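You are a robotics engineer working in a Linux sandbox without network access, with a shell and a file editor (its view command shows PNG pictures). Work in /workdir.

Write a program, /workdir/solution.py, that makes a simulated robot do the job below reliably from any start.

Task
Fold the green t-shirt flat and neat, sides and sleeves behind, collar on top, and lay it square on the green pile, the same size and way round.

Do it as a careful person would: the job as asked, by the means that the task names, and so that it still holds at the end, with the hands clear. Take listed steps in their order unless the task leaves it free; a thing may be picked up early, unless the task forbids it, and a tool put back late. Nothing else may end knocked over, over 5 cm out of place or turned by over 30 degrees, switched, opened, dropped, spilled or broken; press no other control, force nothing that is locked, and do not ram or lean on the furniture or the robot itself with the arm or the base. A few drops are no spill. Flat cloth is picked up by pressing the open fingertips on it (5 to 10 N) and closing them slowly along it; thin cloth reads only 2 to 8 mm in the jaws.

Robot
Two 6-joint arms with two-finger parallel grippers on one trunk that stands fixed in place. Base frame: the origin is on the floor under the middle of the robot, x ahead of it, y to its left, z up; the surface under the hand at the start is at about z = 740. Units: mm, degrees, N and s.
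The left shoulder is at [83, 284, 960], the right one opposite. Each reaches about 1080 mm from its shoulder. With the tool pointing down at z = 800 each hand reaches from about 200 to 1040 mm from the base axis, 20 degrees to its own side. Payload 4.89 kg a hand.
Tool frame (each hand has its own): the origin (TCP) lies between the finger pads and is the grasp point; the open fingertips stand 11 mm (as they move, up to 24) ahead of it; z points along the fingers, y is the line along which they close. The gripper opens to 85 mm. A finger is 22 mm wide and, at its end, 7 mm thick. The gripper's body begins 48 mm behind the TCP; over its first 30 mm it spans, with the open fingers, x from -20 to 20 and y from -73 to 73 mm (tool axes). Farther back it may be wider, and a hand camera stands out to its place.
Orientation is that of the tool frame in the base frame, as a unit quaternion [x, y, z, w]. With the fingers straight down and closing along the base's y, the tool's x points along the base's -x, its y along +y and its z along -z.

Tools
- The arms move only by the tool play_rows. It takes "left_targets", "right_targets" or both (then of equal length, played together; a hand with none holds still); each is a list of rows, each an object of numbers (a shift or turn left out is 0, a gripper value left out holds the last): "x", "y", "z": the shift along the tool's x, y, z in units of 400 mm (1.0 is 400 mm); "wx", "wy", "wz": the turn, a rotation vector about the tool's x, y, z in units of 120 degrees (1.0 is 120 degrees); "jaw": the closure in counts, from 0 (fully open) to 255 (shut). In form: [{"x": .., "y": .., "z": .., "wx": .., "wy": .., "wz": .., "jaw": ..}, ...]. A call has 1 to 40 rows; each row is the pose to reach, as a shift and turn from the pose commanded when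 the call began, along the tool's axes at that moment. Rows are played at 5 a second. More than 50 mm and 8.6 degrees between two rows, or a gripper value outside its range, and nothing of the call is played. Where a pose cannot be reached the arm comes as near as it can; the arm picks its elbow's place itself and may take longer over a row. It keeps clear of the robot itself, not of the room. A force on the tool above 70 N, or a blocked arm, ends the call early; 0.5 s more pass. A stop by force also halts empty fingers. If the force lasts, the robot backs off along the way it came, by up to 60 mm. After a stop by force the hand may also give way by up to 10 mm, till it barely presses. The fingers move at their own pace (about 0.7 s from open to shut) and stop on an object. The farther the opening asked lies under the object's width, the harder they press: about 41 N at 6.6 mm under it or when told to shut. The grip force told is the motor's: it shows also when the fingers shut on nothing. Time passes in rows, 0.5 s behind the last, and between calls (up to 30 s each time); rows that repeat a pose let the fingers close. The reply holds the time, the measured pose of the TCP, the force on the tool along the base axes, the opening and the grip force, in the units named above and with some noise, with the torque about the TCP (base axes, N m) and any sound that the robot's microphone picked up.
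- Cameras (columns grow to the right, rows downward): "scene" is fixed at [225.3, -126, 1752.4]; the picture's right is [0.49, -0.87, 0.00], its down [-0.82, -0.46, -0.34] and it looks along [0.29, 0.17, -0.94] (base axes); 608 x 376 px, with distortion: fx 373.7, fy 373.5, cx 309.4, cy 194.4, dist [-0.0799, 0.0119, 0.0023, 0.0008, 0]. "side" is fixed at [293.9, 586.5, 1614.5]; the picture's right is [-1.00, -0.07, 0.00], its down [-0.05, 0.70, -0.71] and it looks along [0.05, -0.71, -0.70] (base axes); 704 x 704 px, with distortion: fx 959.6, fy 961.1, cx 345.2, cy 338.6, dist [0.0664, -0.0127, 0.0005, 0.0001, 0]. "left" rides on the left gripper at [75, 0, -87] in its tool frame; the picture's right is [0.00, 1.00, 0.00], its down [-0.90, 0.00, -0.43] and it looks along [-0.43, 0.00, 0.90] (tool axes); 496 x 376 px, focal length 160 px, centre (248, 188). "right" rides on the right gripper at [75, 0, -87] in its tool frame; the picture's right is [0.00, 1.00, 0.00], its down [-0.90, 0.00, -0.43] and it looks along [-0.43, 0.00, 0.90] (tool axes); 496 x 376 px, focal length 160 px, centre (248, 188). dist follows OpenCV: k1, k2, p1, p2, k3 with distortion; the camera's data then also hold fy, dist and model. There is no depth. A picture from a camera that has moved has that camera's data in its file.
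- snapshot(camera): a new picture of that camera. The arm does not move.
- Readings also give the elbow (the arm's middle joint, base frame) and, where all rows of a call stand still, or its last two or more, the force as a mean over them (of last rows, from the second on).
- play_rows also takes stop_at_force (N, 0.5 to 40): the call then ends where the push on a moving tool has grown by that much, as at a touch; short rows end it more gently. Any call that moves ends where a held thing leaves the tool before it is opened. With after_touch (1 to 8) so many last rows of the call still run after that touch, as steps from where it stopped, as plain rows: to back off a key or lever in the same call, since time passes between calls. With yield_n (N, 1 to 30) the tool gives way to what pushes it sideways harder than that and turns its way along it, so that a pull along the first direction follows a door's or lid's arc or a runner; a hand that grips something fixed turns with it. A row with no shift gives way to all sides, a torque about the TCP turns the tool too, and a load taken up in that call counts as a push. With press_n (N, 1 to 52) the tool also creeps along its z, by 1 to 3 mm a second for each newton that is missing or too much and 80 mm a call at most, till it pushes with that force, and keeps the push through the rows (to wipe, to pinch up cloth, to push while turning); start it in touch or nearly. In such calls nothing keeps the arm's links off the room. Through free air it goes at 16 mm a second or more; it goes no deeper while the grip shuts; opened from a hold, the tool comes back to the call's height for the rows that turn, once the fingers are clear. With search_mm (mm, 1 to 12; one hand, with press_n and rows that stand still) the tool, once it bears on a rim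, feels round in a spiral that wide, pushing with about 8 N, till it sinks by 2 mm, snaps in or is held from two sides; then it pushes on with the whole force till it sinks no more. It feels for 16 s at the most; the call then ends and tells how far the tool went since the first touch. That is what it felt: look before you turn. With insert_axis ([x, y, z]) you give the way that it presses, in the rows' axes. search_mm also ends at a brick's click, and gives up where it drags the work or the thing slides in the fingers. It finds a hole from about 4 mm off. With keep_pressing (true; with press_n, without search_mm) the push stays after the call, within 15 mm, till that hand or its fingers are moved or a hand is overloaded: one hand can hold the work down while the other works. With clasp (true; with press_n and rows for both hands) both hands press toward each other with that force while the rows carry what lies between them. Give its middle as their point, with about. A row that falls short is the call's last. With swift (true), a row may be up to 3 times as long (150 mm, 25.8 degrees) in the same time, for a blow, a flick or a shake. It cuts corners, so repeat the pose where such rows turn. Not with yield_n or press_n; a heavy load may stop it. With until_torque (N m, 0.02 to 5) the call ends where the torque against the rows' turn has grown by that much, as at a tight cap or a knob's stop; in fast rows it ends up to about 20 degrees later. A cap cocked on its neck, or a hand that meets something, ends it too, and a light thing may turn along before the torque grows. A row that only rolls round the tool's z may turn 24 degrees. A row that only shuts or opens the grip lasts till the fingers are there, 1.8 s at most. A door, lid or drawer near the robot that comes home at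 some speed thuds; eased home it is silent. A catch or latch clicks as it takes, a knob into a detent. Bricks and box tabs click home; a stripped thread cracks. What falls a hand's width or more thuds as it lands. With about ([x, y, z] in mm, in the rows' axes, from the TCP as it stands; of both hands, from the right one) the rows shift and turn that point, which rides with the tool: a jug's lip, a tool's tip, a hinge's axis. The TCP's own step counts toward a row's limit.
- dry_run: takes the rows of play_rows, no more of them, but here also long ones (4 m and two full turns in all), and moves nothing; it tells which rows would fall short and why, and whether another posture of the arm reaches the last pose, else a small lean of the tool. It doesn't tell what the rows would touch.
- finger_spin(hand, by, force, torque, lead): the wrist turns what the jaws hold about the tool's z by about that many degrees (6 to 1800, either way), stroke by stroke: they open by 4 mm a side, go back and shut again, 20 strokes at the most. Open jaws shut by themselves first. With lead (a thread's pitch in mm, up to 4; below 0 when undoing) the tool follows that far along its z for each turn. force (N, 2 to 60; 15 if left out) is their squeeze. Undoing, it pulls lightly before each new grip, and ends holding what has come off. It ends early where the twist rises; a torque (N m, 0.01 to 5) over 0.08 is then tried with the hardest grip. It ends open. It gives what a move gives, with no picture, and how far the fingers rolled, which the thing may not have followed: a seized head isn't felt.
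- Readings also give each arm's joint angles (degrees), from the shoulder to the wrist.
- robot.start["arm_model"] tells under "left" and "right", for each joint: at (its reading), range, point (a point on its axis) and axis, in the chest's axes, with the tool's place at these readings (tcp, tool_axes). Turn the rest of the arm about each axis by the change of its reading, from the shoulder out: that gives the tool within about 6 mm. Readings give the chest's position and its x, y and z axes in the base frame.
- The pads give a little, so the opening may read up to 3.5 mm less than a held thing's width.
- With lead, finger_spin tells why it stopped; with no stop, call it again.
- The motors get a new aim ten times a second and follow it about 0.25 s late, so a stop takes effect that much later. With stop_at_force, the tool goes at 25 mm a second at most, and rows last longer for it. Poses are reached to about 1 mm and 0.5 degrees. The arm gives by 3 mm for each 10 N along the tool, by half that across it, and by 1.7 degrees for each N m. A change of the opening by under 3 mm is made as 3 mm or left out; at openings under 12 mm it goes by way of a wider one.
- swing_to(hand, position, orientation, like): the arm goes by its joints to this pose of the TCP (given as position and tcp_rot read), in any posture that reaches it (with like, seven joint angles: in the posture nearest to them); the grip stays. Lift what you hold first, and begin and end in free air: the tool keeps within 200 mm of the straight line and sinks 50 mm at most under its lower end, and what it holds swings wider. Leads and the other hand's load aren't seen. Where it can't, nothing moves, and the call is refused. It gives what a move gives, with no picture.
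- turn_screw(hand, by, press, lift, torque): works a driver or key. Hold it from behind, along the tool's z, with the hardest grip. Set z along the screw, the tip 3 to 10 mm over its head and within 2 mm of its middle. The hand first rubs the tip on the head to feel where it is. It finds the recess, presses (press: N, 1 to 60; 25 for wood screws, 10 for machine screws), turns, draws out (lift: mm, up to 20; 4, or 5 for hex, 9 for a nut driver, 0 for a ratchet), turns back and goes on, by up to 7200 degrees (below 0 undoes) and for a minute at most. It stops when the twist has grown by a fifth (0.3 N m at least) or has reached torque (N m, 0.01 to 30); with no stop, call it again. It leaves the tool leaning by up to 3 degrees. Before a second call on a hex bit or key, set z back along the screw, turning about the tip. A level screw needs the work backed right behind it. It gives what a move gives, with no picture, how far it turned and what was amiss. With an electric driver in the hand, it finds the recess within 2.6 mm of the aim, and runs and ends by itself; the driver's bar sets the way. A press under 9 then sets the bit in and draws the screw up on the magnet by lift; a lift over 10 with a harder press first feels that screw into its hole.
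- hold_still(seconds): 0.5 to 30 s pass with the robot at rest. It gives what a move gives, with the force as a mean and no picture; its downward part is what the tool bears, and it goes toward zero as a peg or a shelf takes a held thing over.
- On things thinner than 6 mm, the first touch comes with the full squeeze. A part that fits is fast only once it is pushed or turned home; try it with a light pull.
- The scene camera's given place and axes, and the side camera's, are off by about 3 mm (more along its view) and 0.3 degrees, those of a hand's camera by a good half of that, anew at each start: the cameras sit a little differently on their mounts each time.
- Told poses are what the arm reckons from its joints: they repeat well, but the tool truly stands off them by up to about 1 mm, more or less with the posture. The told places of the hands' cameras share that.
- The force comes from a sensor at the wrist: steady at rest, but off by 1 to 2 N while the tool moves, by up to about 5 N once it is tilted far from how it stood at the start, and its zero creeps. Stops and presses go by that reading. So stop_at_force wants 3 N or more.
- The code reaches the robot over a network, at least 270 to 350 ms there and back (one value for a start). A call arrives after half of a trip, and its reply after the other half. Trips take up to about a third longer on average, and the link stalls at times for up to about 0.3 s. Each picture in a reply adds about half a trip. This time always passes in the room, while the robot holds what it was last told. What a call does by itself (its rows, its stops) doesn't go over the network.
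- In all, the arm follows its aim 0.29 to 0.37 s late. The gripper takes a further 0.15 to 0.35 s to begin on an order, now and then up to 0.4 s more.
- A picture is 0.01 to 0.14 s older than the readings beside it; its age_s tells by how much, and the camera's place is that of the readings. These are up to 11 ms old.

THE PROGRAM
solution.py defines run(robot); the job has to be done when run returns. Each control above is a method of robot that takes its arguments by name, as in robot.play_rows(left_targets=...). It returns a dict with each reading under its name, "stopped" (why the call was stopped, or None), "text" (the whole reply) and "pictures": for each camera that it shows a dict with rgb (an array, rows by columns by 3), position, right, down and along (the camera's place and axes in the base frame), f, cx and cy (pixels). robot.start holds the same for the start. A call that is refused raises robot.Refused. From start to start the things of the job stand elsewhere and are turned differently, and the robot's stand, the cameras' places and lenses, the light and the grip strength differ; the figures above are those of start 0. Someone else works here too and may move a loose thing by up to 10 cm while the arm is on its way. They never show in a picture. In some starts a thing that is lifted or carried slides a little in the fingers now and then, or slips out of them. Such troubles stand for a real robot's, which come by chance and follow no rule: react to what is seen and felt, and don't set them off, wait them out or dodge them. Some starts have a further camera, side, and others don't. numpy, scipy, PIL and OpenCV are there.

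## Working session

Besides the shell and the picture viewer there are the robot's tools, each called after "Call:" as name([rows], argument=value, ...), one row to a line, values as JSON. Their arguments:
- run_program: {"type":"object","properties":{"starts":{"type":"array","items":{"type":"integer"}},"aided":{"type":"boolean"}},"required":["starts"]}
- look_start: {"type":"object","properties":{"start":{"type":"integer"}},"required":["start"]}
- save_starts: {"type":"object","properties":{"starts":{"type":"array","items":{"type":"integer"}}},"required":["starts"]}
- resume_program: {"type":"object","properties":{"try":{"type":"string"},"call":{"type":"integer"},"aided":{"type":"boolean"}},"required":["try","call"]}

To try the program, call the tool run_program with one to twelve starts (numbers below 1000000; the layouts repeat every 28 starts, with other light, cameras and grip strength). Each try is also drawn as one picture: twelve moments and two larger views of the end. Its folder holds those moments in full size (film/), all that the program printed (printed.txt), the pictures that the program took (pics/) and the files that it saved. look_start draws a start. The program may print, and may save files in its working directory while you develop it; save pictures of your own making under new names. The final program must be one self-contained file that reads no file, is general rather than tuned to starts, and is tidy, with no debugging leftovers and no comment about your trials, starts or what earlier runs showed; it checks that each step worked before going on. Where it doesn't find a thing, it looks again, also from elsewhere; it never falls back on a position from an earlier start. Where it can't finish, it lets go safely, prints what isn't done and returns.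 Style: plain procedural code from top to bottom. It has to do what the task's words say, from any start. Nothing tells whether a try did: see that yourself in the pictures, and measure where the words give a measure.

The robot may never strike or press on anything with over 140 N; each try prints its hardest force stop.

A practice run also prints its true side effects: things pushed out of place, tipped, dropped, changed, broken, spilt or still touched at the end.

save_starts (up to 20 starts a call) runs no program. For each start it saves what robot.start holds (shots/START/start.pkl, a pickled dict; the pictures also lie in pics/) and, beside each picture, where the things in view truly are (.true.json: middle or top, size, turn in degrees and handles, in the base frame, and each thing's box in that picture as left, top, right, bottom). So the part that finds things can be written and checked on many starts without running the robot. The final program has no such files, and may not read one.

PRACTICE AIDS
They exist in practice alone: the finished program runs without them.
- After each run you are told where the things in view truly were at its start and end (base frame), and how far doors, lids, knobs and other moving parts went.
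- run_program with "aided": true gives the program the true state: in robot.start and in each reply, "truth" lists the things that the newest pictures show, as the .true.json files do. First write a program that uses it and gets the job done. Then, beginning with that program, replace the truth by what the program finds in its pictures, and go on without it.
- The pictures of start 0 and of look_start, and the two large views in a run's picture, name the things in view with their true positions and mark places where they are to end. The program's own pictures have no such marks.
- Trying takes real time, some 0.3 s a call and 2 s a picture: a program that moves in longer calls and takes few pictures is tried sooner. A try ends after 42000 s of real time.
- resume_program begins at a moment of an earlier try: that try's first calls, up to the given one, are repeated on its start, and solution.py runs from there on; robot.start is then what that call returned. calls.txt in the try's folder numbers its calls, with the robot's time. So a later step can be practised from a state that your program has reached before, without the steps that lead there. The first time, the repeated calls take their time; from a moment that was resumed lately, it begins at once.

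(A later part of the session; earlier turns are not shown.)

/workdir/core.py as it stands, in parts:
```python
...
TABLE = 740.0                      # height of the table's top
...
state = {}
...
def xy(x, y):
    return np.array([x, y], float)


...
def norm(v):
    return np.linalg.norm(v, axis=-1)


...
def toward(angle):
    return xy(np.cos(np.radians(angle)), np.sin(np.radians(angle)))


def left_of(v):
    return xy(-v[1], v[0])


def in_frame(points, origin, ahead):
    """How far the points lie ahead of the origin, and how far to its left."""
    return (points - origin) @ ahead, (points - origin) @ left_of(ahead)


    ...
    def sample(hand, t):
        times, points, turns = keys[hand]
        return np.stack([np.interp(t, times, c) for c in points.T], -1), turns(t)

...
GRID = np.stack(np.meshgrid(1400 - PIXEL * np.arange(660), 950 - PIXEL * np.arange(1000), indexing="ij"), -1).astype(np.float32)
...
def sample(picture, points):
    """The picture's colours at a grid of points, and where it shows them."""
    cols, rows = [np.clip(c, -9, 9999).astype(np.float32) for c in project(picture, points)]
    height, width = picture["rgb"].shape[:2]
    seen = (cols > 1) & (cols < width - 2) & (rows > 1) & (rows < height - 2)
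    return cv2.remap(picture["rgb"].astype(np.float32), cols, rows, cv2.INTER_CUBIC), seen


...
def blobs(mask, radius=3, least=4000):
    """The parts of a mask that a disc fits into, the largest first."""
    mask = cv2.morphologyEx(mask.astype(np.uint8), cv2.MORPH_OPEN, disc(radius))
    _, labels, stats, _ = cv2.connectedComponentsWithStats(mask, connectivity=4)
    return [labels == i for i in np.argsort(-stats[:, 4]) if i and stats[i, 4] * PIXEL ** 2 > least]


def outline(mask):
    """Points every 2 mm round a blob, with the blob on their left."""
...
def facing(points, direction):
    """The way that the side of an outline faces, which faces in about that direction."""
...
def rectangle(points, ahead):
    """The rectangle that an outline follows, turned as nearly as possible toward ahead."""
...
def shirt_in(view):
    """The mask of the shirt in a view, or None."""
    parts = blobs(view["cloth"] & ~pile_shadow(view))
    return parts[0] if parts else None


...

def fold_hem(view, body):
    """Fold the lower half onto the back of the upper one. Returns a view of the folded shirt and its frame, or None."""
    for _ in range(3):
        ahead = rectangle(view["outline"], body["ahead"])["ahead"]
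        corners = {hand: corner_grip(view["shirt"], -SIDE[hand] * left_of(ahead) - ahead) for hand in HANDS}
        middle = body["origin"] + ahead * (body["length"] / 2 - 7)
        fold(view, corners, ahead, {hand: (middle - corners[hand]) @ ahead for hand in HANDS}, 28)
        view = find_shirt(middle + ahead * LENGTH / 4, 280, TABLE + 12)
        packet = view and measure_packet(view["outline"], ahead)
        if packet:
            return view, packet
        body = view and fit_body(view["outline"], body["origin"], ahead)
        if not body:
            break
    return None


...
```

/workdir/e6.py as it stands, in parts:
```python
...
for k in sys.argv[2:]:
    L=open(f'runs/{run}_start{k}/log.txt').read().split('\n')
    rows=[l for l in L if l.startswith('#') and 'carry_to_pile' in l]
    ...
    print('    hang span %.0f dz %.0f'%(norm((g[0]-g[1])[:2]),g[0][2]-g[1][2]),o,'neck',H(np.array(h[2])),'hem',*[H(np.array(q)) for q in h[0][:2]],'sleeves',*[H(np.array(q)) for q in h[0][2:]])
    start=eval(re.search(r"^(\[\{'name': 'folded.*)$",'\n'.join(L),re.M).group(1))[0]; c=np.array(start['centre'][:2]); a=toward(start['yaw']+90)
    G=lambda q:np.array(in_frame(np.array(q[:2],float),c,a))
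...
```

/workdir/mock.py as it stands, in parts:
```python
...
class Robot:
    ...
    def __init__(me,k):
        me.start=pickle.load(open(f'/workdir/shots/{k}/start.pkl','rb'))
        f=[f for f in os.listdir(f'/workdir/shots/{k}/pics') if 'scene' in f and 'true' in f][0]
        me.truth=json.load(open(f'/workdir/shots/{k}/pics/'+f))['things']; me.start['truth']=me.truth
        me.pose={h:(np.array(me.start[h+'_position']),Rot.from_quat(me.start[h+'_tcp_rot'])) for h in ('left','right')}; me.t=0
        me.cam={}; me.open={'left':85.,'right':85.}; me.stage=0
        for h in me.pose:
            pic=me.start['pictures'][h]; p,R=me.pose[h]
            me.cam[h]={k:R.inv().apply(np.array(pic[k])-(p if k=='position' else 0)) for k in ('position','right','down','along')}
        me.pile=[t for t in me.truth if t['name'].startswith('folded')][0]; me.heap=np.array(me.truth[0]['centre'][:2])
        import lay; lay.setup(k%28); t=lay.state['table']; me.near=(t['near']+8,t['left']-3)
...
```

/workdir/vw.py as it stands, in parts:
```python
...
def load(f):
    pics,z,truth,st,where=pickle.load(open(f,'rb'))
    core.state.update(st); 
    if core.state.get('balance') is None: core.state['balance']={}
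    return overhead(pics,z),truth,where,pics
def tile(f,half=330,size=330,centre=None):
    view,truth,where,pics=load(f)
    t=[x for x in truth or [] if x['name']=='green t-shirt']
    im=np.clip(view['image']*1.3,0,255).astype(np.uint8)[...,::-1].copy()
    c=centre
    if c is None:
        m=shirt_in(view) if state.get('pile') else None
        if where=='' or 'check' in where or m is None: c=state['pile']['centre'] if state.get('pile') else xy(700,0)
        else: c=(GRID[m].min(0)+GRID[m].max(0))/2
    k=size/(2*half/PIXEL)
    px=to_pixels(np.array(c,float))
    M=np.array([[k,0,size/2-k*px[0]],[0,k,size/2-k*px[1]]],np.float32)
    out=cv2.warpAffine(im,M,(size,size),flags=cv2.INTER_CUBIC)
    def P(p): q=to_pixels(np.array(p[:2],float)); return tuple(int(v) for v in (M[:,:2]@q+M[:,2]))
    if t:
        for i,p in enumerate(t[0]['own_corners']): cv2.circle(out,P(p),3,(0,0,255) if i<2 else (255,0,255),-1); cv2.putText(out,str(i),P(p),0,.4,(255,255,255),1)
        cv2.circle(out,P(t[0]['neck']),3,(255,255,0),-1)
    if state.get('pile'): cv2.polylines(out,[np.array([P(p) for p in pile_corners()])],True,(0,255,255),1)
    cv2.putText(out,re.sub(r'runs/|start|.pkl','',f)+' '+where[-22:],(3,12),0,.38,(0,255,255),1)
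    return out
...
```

Call:
run_program(starts=[56,57,61,63,64,67,68,69,70,72,76,79], aided=true)

```text
start 56: the program ran to its end; ended at 593 s after 237 calls; force stops 0; side effects: none; picture: runs/014_start56/film.png
truly, at the start (base frame, mm): green t-shirt middle [404.0, 13.0, 766.0], its own corners (two of the hem, then the upper outer ends) [[345.0, 7.0, 746.0], [384.0, 44.0, 742.0], [404.0, -22.0, 741.0], [445.0, 153.0, 747.0]], the middle of its top edge [454.0, 38.0, 742.0], 20% lying open; folded green t-shirt middle [486.0, -365.0, 771.0], turned -114.0 degrees; folded green t-shirt middle [481.0, -367.0, 750.0], turned -117.0 degrees
truly, at the end (base frame, mm): green t-shirt middle [482.0, -367.0, 795.0], its own corners (two of the hem, then the upper outer ends) [[606.0, -392.0, 781.0], [554.0, -476.0, 786.0], [540.0, -347.0, 796.0], [475.0, -428.0, 796.0]], the middle of its top edge [591.0, -411.0, 786.0], 26% lying open; folded green t-shirt middle [486.0, -365.0, 771.0], turned -114.0 degrees; folded green t-shirt middle [481.0, -367.0, 750.0], turned -117.0 degrees

start 57: the program ran to its end; ended at 533 s after 226 calls; force stops 0; side effects: none; picture: runs/014_start57/film.png
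truly, at the start (base frame, mm): green t-shirt middle [366.0, -85.0, 766.0], its own corners (two of the hem, then the upper outer ends) [[306.0, -88.0, 746.0], [347.0, -53.0, 742.0], [363.0, -120.0, 741.0], [414.0, 53.0, 747.0]], the middle of its top edge [416.0, -63.0, 742.0], 20% lying open; folded green t-shirt middle [428.0, -357.0, 771.0], turned -75.0 degrees; folded green t-shirt middle [430.0, -358.0, 750.0], turned -78.0 degrees
truly, at the end (base frame, mm): green t-shirt middle [731.0, 53.0, 747.0], its own corners (two of the hem, then the upper outer ends) [[559.0, 256.0, 751.0], [847.0, 314.0, 742.0], [849.0, -89.0, 767.0], [519.0, -84.0, 747.0]], the middle of its top edge [795.0, -131.0, 743.0], 69% lying open; folded green t-shirt middle [428.0, -357.0, 771.0], turned -75.0 degrees; folded green t-shirt middle [430.0, -358.0, 750.0], turned -78.0 degrees

start 61: the program ran to its end; ended at 569 s after 240 calls; force stops 0; side effects: none; picture: runs/014_start61/film.png
truly, at the start (base frame, mm): green t-shirt middle [705.0, 26.0, 766.0], its own corners (two of the hem, then the upper outer ends) [[648.0, 9.0, 746.0], [679.0, 53.0, 742.0], [711.0, -8.0, 741.0], [718.0, 172.0, 747.0]], the middle of its top edge [749.0, 61.0, 742.0], 20% lying open; folded green t-shirt middle [734.0, -291.0, 771.0], turned -89.0 degrees; folded green t-shirt middle [732.0, -299.0, 750.0], turned -92.0 degrees
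truly, at the end (base frame, mm): green t-shirt middle [731.0, 249.0, 769.0], its own corners (two of the hem, then the upper outer ends) [[660.0, 242.0, 743.0], [696.0, 275.0, 742.0], [765.0, 216.0, 741.0], [735.0, 253.0, 758.0]], the middle of its top edge [772.0, 265.0, 758.0], 19% lying open; folded green t-shirt middle [734.0, -291.0, 771.0], turned -89.0 degrees

start 63: the program ran to its end; ended at 579 s after 238 calls; force stops 0; side effects: none; picture: runs/014_start63/film.png
truly, at the start (base frame, mm): green t-shirt middle [526.0, 5.0, 766.0], its own corners (two of the hem, then the upper outer ends) [[468.0, -9.0, 746.0], [501.0, 33.0, 742.0], [530.0, -29.0, 741.0], [545.0, 150.0, 747.0]], the middle of its top edge [571.0, 37.0, 742.0], 20% lying open; folded green t-shirt middle [583.0, -383.0, 771.0], turned -107.0 degrees; folded green t-shirt middle [579.0, -391.0, 750.0], turned -110.0 degrees
truly, at the end (base frame, mm): green t-shirt middle [546.0, 179.0, 771.0], its own corners (two of the hem, then the upper outer ends) [[501.0, 160.0, 747.0], [482.0, 109.0, 741.0], [525.0, 159.0, 741.0], [526.0, 188.0, 745.0]], the middle of its top edge [556.0, 165.0, 753.0], 19% lying open; folded green t-shirt middle [583.0, -383.0, 771.0], turned -107.0 degrees; folded green t-shirt middle [579.0, -391.0, 750.0], turned -110.0 degrees

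start 64: the program ran to its end; ended at 551 s after 238 calls; force stops 0; side effects: none; picture: runs/014_start64/film.png
truly, at the start (base frame, mm): green t-shirt middle [461.0, 93.0, 766.0], its own corners (two of the hem, then the upper outer ends) [[406.0, 72.0, 746.0], [434.0, 118.0, 742.0], [470.0, 59.0, 741.0], [465.0, 239.0, 747.0]], the middle of its top edge [503.0, 130.0, 742.0], 21% lying open; folded green t-shirt middle [483.0, -262.0, 771.0], turned -113.0 degrees; folded green t-shirt middle [478.0, -265.0, 750.0], turned -115.0 degrees
truly, at the end (base frame, mm): green t-shirt middle [523.0, 298.0, 779.0], its own corners (two of the hem, then the upper outer ends) [[459.0, 328.0, 748.0], [478.0, 218.0, 741.0], [567.0, 236.0, 741.0], [594.0, 323.0, 753.0]], the middle of its top edge [562.0, 338.0, 742.0], 15% lying open; folded green t-shirt middle [483.0, -262.0, 771.0], turned -113.0 degrees; folded green t-shirt middle [478.0, -265.0, 750.0], turned -115.0 degrees

start 67: the program ran to its end; ended at 587 s after 242 calls; force stops 0; side effects: none; picture: runs/014_start67/film.png
truly, at the start (base frame, mm): green t-shirt middle [597.0, 30.0, 766.0], its own corners (two of the hem, then the upper outer ends) [[539.0, 18.0, 746.0], [573.0, 59.0, 742.0], [601.0, -5.0, 741.0], [623.0, 174.0, 747.0]], the middle of its top edge [644.0, 60.0, 742.0], 20% lying open; folded green t-shirt middle [648.0, -232.0, 771.0], turned -105.0 degrees; folded green t-shirt middle [643.0, -241.0, 750.0], turned -108.0 degrees
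truly, at the end (base frame, mm): green t-shirt middle [649.0, 345.0, 766.0], its own corners (two of the hem, then the upper outer ends) [[665.0, 366.0, 742.0], [595.0, 389.0, 742.0], [545.0, 340.0, 741.0], [645.0, 319.0, 741.0]], the middle of its top edge [627.0, 310.0, 742.0], 21% lying open; folded green t-shirt middle [648.0, -232.0, 771.0], turned -105.0 degrees; folded green t-shirt middle [643.0, -241.0, 750.0], turned -108.0 degrees

start 68: the program ran to its end; ended at 600 s after 237 calls; force stops 0; side effects: none; picture: runs/014_start68/film.png
truly, at the start (base frame, mm): green t-shirt middle [747.0, 117.0, 766.0], its own corners (two of the hem, then the upper outer ends) [[695.0, 86.0, 746.0], [715.0, 136.0, 742.0], [761.0, 85.0, 741.0], [725.0, 261.0, 747.0]], the middle of its top edge [781.0, 160.0, 742.0], 20% lying open; folded green t-shirt middle [698.0, -286.0, 771.0], turned -109.0 degrees; folded green t-shirt middle [694.0, -292.0, 750.0], turned -111.0 degrees
truly, at the end (base frame, mm): green t-shirt middle [884.0, 136.0, 749.0], its own corners (two of the hem, then the upper outer ends) [[961.0, 419.0, 744.0], [771.0, 203.0, 743.0], [977.0, -66.0, 748.0], [663.0, 201.0, 741.0]], the middle of its top edge [819.0, -40.0, 742.0], 56% lying open; folded green t-shirt middle [698.0, -286.0, 771.0], turned -109.0 degrees; folded green t-shirt middle [694.0, -292.0, 750.0], turned -111.0 degrees

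start 69: the program ran to its end; ended at 589 s after 227 calls; force stops 0; side effects: none; picture: runs/014_start69/film.png
truly, at the start (base frame, mm): green t-shirt middle [720.0, 30.0, 766.0], its own corners (two of the hem, then the upper outer ends) [[661.0, 21.0, 746.0], [698.0, 60.0, 742.0], [721.0, -5.0, 741.0], [755.0, 172.0, 747.0]], the middle of its top edge [768.0, 57.0, 742.0], 20% lying open; folded green t-shirt middle [777.0, -309.0, 771.0], turned -107.0 degrees; folded green t-shirt middle [773.0, -316.0, 750.0], turned -110.0 degrees
truly, at the end (base frame, mm): green t-shirt middle [779.0, -311.0, 798.0], its own corners (two of the hem, then the upper outer ends) [[893.0, -293.0, 788.0], [853.0, -386.0, 791.0], [785.0, -367.0, 802.0], [815.0, -358.0, 815.0]], the middle of its top edge [896.0, -346.0, 779.0], 25% lying open

start 70: the program ran to its end; ended at 581 s after 240 calls; force stops 0; side effects: none; picture: runs/014_start70/film.png
truly, at the start (base frame, mm): green t-shirt middle [590.0, 167.0, 766.0], its own corners (two of the hem, then the upper outer ends) [[548.0, 126.0, 746.0], [555.0, 179.0, 742.0], [612.0, 140.0, 741.0], [536.0, 303.0, 747.0]], the middle of its top edge [614.0, 218.0, 742.0], 20% lying open; folded green t-shirt middle [641.0, -230.0, 771.0], turned -72.0 degrees; folded green t-shirt middle [643.0, -232.0, 750.0], turned -74.0 degrees
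truly, at the end (base frame, mm): green t-shirt middle [633.0, 215.0, 745.0], its own corners (two of the hem, then the upper outer ends) [[829.0, -17.0, 748.0], [492.0, -32.0, 760.0], [466.0, 243.0, 741.0], [875.0, 352.0, 750.0]], the middle of its top edge [609.0, 440.0, 742.0], 89% lying open; folded green t-shirt middle [641.0, -230.0, 771.0], turned -72.0 degrees; folded green t-shirt middle [643.0, -232.0, 750.0], turned -74.0 degrees

start 72: the program ran to its end; ended at 534 s after 224 calls; force stops 0; side effects: none; picture: runs/014_start72/film.png
truly, at the start (base frame, mm): green t-shirt middle [406.0, -13.0, 766.0], its own corners (two of the hem, then the upper outer ends) [[354.0, -43.0, 746.0], [374.0, 7.0, 742.0], [420.0, -45.0, 741.0], [385.0, 131.0, 747.0]], the middle of its top edge [440.0, 30.0, 742.0], 21% lying open; folded green t-shirt middle [565.0, -277.0, 771.0], turned -59.0 degrees; folded green t-shirt middle [568.0, -285.0, 750.0], turned -61.0 degrees
truly, at the end (base frame, mm): green t-shirt middle [564.0, -278.0, 796.0], its own corners (two of the hem, then the upper outer ends) [[631.0, -154.0, 792.0], [677.0, -314.0, 784.0], [596.0, -244.0, 792.0], [582.0, -299.0, 800.0]], the middle of its top edge [664.0, -201.0, 780.0], 28% lying open; folded green t-shirt middle [565.0, -277.0, 771.0], turned -59.0 degrees; folded green t-shirt middle [568.0, -285.0, 750.0], turned -61.0 degrees

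start 76: the program ran to its end; ended at 603 s after 234 calls; force stops 0; side effects: none; picture: runs/014_start76/film.png
truly, at the start (base frame, mm): green t-shirt middle [667.0, 26.0, 766.0], its own corners (two of the hem, then the upper outer ends) [[615.0, -3.0, 746.0], [635.0, 47.0, 742.0], [680.0, -6.0, 741.0], [648.0, 171.0, 747.0]], the middle of its top edge [702.0, 69.0, 742.0], 20% lying open; folded green t-shirt middle [644.0, -474.0, 771.0], turned -65.0 degrees; folded green t-shirt middle [646.0, -481.0, 750.0], turned -67.0 degrees
truly, at the end (base frame, mm): green t-shirt middle [812.0, 79.0, 746.0], its own corners (two of the hem, then the upper outer ends) [[582.0, -74.0, 757.0], [593.0, 257.0, 752.0], [899.0, 320.0, 762.0], [907.0, -171.0, 749.0]], the middle of its top edge [842.0, 58.0, 746.0], 72% lying open; folded green t-shirt middle [644.0, -474.0, 771.0], turned -65.0 degrees; folded green t-shirt middle [646.0, -481.0, 750.0], turned -67.0 degrees

start 79: the program ran to its end; ended at 618 s after 247 calls; force stops 0; side effects: none; picture: runs/014_start79/film.png
truly, at the start (base frame, mm): green t-shirt middle [535.0, -173.0, 766.0], its own corners (two of the hem, then the upper outer ends) [[480.0, -197.0, 746.0], [506.0, -150.0, 742.0], [545.0, -206.0, 741.0], [531.0, -27.0, 747.0]], the middle of its top edge [574.0, -134.0, 742.0], 21% lying open; folded green t-shirt middle [582.0, -603.0, 771.0], turned -71.0 degrees; folded green t-shirt middle [585.0, -606.0, 750.0], turned -73.0 degrees
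truly, at the end (base frame, mm): green t-shirt middle [565.0, -602.0, 797.0], its own corners (two of the hem, then the upper outer ends) [[622.0, -563.0, 792.0], [690.0, -643.0, 788.0], [589.0, -558.0, 805.0], [600.0, -628.0, 797.0]], the middle of its top edge [695.0, -559.0, 784.0], 27% lying open; folded green t-shirt middle [582.0, -603.0, 771.0], turned -71.0 degrees; folded green t-shirt middle [585.0, -606.0, 750.0], turned -73.0 degrees
```

```bash
cd /workdir; K="56 57 61 63 64 67 68 69 70 72 76 79"; for k in $K; do echo "== $k"; grep 'CYCLE\|inspect \[\|verdict' runs/014_start$k/log.txt | sed "s/'steps': 10, 'redo': True, //; s/, 'second.*//" | cut -c1-200; grep '  steps' runs/014_start$k/log.txt | tail -1 | cut -c1-90; tail -2 runs/014_start$k/log.txt | cut -c1-70; done
cat > e4.py <<'P'
# pre-transfer packet and final pile pictures of a batch (every cycle), in their own frames
import glob,pickle,sys,re,numpy as np
from vw import *
run=sys.argv[1]; ks=sys.argv[2:]
tiles=[]
S=1.25
def grid(c,a,half=160):
    M=np.array([a,left_of(a)]); r=np.arange(half,-half,-1/S)
    return np.stack(np.meshgrid(r,r,indexing='ij'),-1)@M+c
def tile(pics,c,a,z,txt,box=None):
    g=grid(c,a); pts=np.dstack([g,np.full(g.shape[:2],z)]).astype(np.float32); im=np.zeros(pts.shape,np.float32)
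    for p in sorted(pics,key=lambda p:-norm(np.array(p['position'][:2])-c)):
        col,seen=sample(p,pts); col=col*state['balance'].get(p['name'],1); im[seen]=col[seen]
    im=np.clip(im*(150/np.percentile(im[...,1],60))*.8,0,255).astype(np.uint8)[...,::-1].copy()
    h=im.shape[0]//2
    if box: cv2.rectangle(im,(int(h-box[1]/2*S),int(h-box[0]/2*S)),(int(h+box[1]/2*S),int(h+box[0]/2*S)),(0,255,255))
    cv2.putText(im,txt,(4,14),0,.45,(255,255,255),1); return im
for k in ks:
  log=open(f'runs/{run}_start{k}/log.txt').read()
  for n,part in enumerate(log.split('\nCYCLE ')[1:]):
    var=eval(part.split('\n')[0][2:]); txt=' '.join(f'{kk[:2]}{v}' for kk,v in var.items() if kk not in('steps','once','second','redo'))
    W=[(f'runs/{run}_start{k}/{v}.pkl',w) for v,w in re.findall(r'view (v\d+) after call \d+ (\S+)',part)]
    pk=[f for f,w in W if w.startswith('fold_hem')]; ins=[f for f,w in W if w.startswith('inspect')]
    row=[]; print(k,n+1,txt,end=' | ')
    if pk:
        view,truth,where,pics=load(pk[-1]); pts=outline(shirt_in(view)); r=rectangle(pts,xy(0,1)); a=-facing(pts,xy(0,-1))
        u,v=in_frame(pts,r['centre'],a); t=[x for x in truth or [] if x['name']=='green t-shirt']
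        print('packet L %.0f W %.0f'%(r['length'],r['width']),'ptp %.0f %.0f'%(np.ptp(u),np.ptp(v)),'top',t and t[0]['top_z']-740,end=' | ')
        row.append(tile(pics,r['centre'],a,TABLE+14,f'{k}.{n+1} {txt}',(244,215)))
    else: row.append(np.zeros((400,400,3),np.uint8))
    pin=re.findall(r'carry_to_pile/pinch t=.*? o(\S+) r .*? o(\S+)',part); opens=pin and pin[-1]
    if ins:
        view,truth,where,pics=load(ins[-1])
        start=re.search(r"^(\[\{'name': 'folded.*)$",log,re.M)
        if start: start=eval(start.group(1))[0]; c=np.array(start['centre'][:2]); a=toward(start['yaw']+90)
        else: a=state['pile']['ahead']; c=state['pile']['centre']+3*a+3*left_of(a)
        M=np.array([a,left_of(a)]); s=[x for x in truth or [] if x['name']=='green t-shirt']
        L=lambda q:tuple(int(round(v)) for v in M@(np.array(q[:2])-c))
        pts=outline(min(blobs(view['cloth'],3,25000),key=lambda p:norm(GRID[p].mean(0)-c))); u,v=in_frame(pts,c,a)
        verdict=re.findall(r'verdict (.*)',part)
        im=tile(pics[-1:],c,a,795,f'top {s[0]["top_z"]-781 if s else 0:.0f} o{opens} {verdict}',(244,215))
        print('u %d %d v %d %d'%(u.min(),u.max(),v.min(),v.max()),'W %d'%np.ptp(v),'o',opens,end=' ')
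        for s in s:
            for q,col in [(x,(0,0,255)) for x in s['corners']]+[(x,(255,0,0)) for x in s['own_corners'][:2]]+[(s['neck'],(255,0,255))]:
                u,v=L(q); cv2.circle(im,(int(200-v*S),int(200-u*S)),3,col,-1)
            print('mid',L(s['centre']),'hem',[L(q) for q in s['own_corners'][:2]],'neck',L(s['neck']),'top',int(s['top_z']-781),end='')
        row.append(im)
    else: row.append(np.zeros((400,400,3),np.uint8))
    print(); tiles.append(np.hstack(row))
while len(tiles)%2: tiles.append(tiles[0]*0)
rows=[np.hstack(tiles[i:i+2]) for i in range(0,len(tiles),2)]
for n in range(0,len(rows),3): cv2.imwrite(f'pics/e4_{n//3}.png',np.vstack(rows[n:n+3]))
P
python3 e4.py 014 $K
```

```text
== 56
CYCLE 1 {'waist': 17, 'shoulder': 16, 'depth': 33, 'drag': 0, 'foldwipe': 16
    inspect [-118.06 -119.28] [137.07 104.75] [231.48 209.34] True (array([  9.57, -34.  ], dtype=float32), 0.9900079255960542)
    verdict True False
CYCLE 2 {'waist': 17, 'shoulder': 16, 'depth': 41, 'drag': 15, 'foldwipe': 16
    inspect [-116.   -103.05] [125.82 101.69] [231.55 209.34] True (array([5.17, 1.51], dtype=float32), 0.9968339122182769)
    verdict True True
    steps ['tip', 'tip', 'apex', 'apex', 'hem'] {'origin': array([ 571.63, -153.  ]), 'ahe
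#237 [13270s] travel t=592.7 l [470.0, 470.0, 1079.6] F[0.0, 0.2, -0.1
The shirt lies folded on the pile.
== 57
CYCLE 1 {'waist': 17, 'shoulder': 16, 'depth': 41, 'drag': 0, 'foldwipe': 8
    inspect [-121.7  -112.68] [127.99 111.36] [230.81 209.17] True (array([ 10.08, -11.81], dtype=float32), 0.9675138055901658)
    verdict True True
    steps ['tip', 'tip', 'tip', 'hem', 'hem', 'hem', 'tip'] None
#226 [12490s] travel t=532.7 l [470.1, 469.9, 1080.1] F[0.9, -0.1, 0.4
Not done: the shirt could not be spread and folded, so it isn't on the
== 61
CYCLE 1 {'waist': 17, 'shoulder': 16, 'depth': 49, 'drag': 0, 'foldwipe': 16
    inspect [-121.42 -107.48] [129.66 114.31] [231.54 209.54] True (array([ 10.09, -24.1 ], dtype=float32), 0.999063813835004)
    verdict True True
    steps ['tip', 'tip', 'tip', 'tip', 'tip', 'tip', 'tip'] None
#240 [13980s] travel t=568.4 l [469.7, 470.1, 1080.7] F[0.0, 0.0, -0.4
Not done: the shirt could not be spread and folded, so it isn't on the
== 63
CYCLE 1 {'waist': 21, 'shoulder': 19, 'depth': 33, 'drag': 0, 'foldwipe': 8
    inspect [-120.79 -120.98] [128.11 109.08] [231.9  209.76] True (array([ 12.04, -15.02], dtype=float32), 0.9994233726856758)
    verdict True True
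    steps ['tip', 'tip', 'tip', 'tip', 'tip', 'tip'] None
#238 [13351s] travel t=579.0 l [470.0, 469.9, 1080.2] F[-0.2, 0.3, 0.1
Not done: the shirt could not be spread and folded, so it isn't on the
== 64
CYCLE 1 {'waist': 21, 'shoulder': 19, 'depth': 41, 'drag': 0, 'foldwipe': 16
    inspect [-117.66 -109.25] [125.67  98.43] [232.68 209.75] True (array([  8.26, -16.95], dtype=float32), 0.997132137516626)
    verdict True True
    steps ['tip', 'tip', 'tip', 'tip', 'tip', 'tip'] None
#238 [13516s] travel t=551.2 l [470.3, 470.2, 1080.3] F[0.9, 0.0, -0.2
Not done: the shirt could not be spread and folded, so it isn't on the
== 67
CYCLE 1 {'waist': 21, 'shoulder': 19, 'depth': 49, 'drag': 0, 'foldwipe': 8
    inspect [-119.84 -115.69] [130.4  102.05] [232.11 209.94] True (array([  6.53, -18.78], dtype=float32), 0.9956971445174605)
    verdict True True
    steps ['tip', 'tip', 'tip', 'tip', 'tip', 'tip'] None
#242 [13295s] travel t=586.5 l [470.6, 470.5, 1079.6] F[0.1, -0.2, -0.
Not done: the shirt could not be spread and folded, so it isn't on the
== 68
CYCLE 1 {'waist': 17, 'shoulder': 16, 'depth': 33, 'drag': 15, 'foldwipe': 16
    inspect [-121.96 -119.73] [133.6  100.15] [232.09 209.27] True (array([ 11.95, -14.17], dtype=float32), 0.9937265732191339)
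    verdict True True
    steps ['tip', 'tip', 'tip', 'apex', 'hem', 'tip'] None
#237 [13706s] travel t=599.8 l [469.9, 469.9, 1080.3] F[0.1, -0.4, -0.
Not done: the shirt could not be spread and folded, so it isn't on the
== 69
CYCLE 1 {'waist': 17, 'shoulder': 16, 'depth': 41, 'drag': 15, 'foldwipe': 8
    inspect [-117.63 -107.57] [130.53 102.64] [232.04 209.89] True (array([ 13.37, -25.44], dtype=float32), 0.990614983989407)
    verdict True False
CYCLE 2 {'waist': 17, 'shoulder': 16, 'depth': 49, 'drag': 0, 'foldwipe': 8
    inspect [-115.48  -98.58] [138.23 114.07] [231.66 209.53] True (array([ 16.61, -15.34], dtype=float32), 0.9983119072689338)
    verdict True True
    steps ['tip', 'tip', 'tip', 'hem'] {'origin': array([ 769.45, -125.01]), 'ahead': arra
#227 [13874s] travel t=588.9 l [470.3, 470.1, 1080.5] F[0.2, 0.5, 0.3]
The shirt lies folded on the pile.
== 70
CYCLE 1 {'waist': 17, 'shoulder': 16, 'depth': 49, 'drag': 15, 'foldwipe': 16
    inspect [-110.95 -109.7 ] [135.26 111.17] [232.07 210.62] True (array([ 29.03, -15.2 ], dtype=float32), 0.9931020775798387)
    verdict True False
    steps ['tip', 'tip', 'tip', 'tip', 'apex', 'hem', 'hem'] None
#240 [13248s] travel t=580.8 l [469.4, 471.0, 1079.7] F[1.0, 0.4, 0.3]
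Not done: the shirt could not be spread and folded, so it isn't on the
== 72
CYCLE 1 {'waist': 21, 'shoulder': 19, 'depth': 33, 'drag': 15, 'foldwipe': 8
    inspect [-118.03 -134.08] [128.77 126.91] [233.12 211.06] True (array([20.95,  2.6 ], dtype=float32), 0.9881770329622699)
    verdict True False
CYCLE 2 {'waist': 21, 'shoulder': 19, 'depth': 41, 'drag': 0, 'foldwipe': 8
    inspect [-119.92 -113.09] [137.76 111.88] [232.41 210.91] True (array([11.15, 19.54], dtype=float32), 0.9965614071490357)
    verdict True True
    steps ['tip', 'tip', 'hem'] {'origin': array([549.96, -70.99]), 'ahead': array([-0.07,
#224 [12525s] travel t=533.6 l [470.4, 469.5, 1080.0] F[-0.4, 0.8, -0.
The shirt lies folded on the pile.
== 76
CYCLE 1 {'waist': 21, 'shoulder': 19, 'depth': 41, 'drag': 15, 'foldwipe': 16
    inspect [-119.81 -109.81] [125.88 106.01] [230.44 208.71] True (array([ 20.  , -17.01], dtype=float32), 0.9759337394611654)
    verdict True True
    steps ['tip', 'tip', 'apex', 'apex', 'apex', 'tip'] None
#234 [13854s] travel t=603.2 l [470.0, 470.2, 1080.0] F[0.7, 1.4, 0.2]
Not done: the shirt could not be spread and folded, so it isn't on the
== 79
CYCLE 1 {'waist': 21, 'shoulder': 19, 'depth': 49, 'drag': 15, 'foldwipe': 8
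    inspect [-132.56  -97.96] [124.7  111.38] [231.76 209.59] True (array([3.85, 5.32], dtype=float32), 0.9999409948451617)
    verdict True True
CYCLE 2 {'waist': 21, 'shoulder': 19, 'depth': 33, 'drag': 0, 'foldwipe': 8
    inspect [-138.3   -99.36] [127.47 114.61] [232.6  210.69] True (array([11.16, -4.58], dtype=float32), 0.9999713820649511)
    verdict True True
    steps ['tip', 'tip', 'apex', 'apex', 'hem'] {'origin': array([ 637.58, -184.52]), 'ahe
#247 [13999s] travel t=617.8 l [469.4, 470.7, 1079.8] F[-0.4, -1.2, 0.
The shirt lies folded on the pile.
56 1 wa17 sh16 de33 dr0 fo16 | packet L 235 W 189 ptp 243 193 top 48.0 | u -118 135 v -123 100 W 224 o ('7.2', '7.2') mid (0, -11) hem [(73, 20), (79, -89)] neck (132, -32) top 38
56 2 wa17 sh16 de41 dr15 fo16 | packet L 238 W 187 ptp 247 192 top 39.0 | u -118 123 v -107 97 W 205 o ('8.0', '7.2') mid (-3, -3) hem [(121, 24), (107, -74)] neck (115, 1) top 41
57 1 wa17 sh16 de41 dr0 fo8 | packet L 234 W 193 ptp 245 200 top 37.0 | u -127 123 v -115 108 W 223 o ('7.2', '7.2') mid (-7, -4) hem [(87, 27), (99, -80)] neck (109, -41) top 37
61 1 wa17 sh16 de49 dr0 fo16 | packet L 228 W 192 ptp 240 206 top 42.0 | u -124 126 v -111 110 W 221 o ('8.0', '7.7') mid (-6, 3) hem [(92, 51), (96, -57)] neck (119, -29) top 40
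63 1 wa21 sh19 de33 dr0 fo8 | packet L 231 W 188 ptp 241 195 top 39.0 | u -122 126 v -126 103 W 230 o ('8.0', '6.4') mid (0, -6) hem [(104, 47), (103, -84)] neck (122, -10) top 36
64 1 wa21 sh19 de41 dr0 fo16 | packet L 235 W 175 ptp 244 180 top 44.0 | u -120 122 v -112 94 W 207 o ('6.9', '6.9') mid (0, -4) hem [(94, 13), (95, -79)] neck (116, -19) top 42
67 1 wa21 sh19 de49 dr0 fo8 | packet L 226 W 176 ptp 231 192 top 56.0 | u -123 127 v -121 95 W 217 o ('7.7', '7.7') mid (-7, -5) hem [(103, 26), (100, -47)] neck (117, -20) top 41
68 1 wa17 sh16 de33 dr15 fo16 | packet L 234 W 199 ptp 242 204 top 41.0 | u -123 132 v -124 95 W 219 o ('7.6', '6.1') mid (-5, -7) hem [(86, 27), (95, -87)] neck (127, -15) top 37
69 1 wa17 sh16 de41 dr15 fo8 | packet L 232 W 185 ptp 240 190 top 47.0 | u -119 128 v -111 98 W 210 o ('8.8', '6.5') mid (-1, 0) hem [(69, 33), (80, -67)] neck (121, -23) top 45
69 2 wa17 sh16 de49 dr0 fo8 | packet L 229 W 174 ptp 239 190 top 46.0 | u -116 136 v -102 109 W 211 o ('7.5', '8.0') mid (2, -1) hem [(106, 49), (95, -51)] neck (125, -1) top 48
70 1 wa17 sh16 de49 dr15 fo16 | packet L 234 W 176 ptp 243 187 top 47.0 | u -114 131 v -112 108 W 220 o ('8.1', '9.6') mid (4, -8) hem [(99, 49), (99, -68)] neck (125, -30) top 38
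72 1 wa21 sh19 de33 dr15 fo8 | packet L 233 W 190 ptp 241 198 top 48.0 | u -122 124 v -136 124 W 261 o ('6.0', '6.0') mid (1, -8) hem [(110, 65), (100, -111)] neck (122, -24) top 32
72 2 wa21 sh19 de41 dr0 fo8 | packet L 236 W 179 ptp 244 194 top 43.0 | u -124 132 v -115 109 W 224 o ('7.7', '6.7') mid (-1, 0) hem [(120, 71), (77, -89)] neck (124, 14) top 38
76 1 wa21 sh19 de41 dr15 fo16 | packet L 232 W 190 ptp 245 199 top 44.0 | u -125 120 v -112 103 W 215 o ('8.1', '7.5') mid (-4, -2) hem [(82, 27), (98, -64)] neck (117, -24) top 38
79 1 wa21 sh19 de49 dr15 fo8 | packet L 235 W 181 ptp 248 194 top 47.0 | u -138 118 v -97 111 W 209 o ('9.2', '8.4') mid (-10, 10) hem [(73, 32), (83, -73)] neck (116, 15) top 42
79 2 wa21 sh19 de33 dr0 fo8 | packet L 231 W 193 ptp 243 206 top 40.0 | u -144 120 v -99 114 W 214 o ('9.2', '8.4') mid (-16, 6) hem [(51, 25), (89, -73)] neck (121, 5) top 40
```

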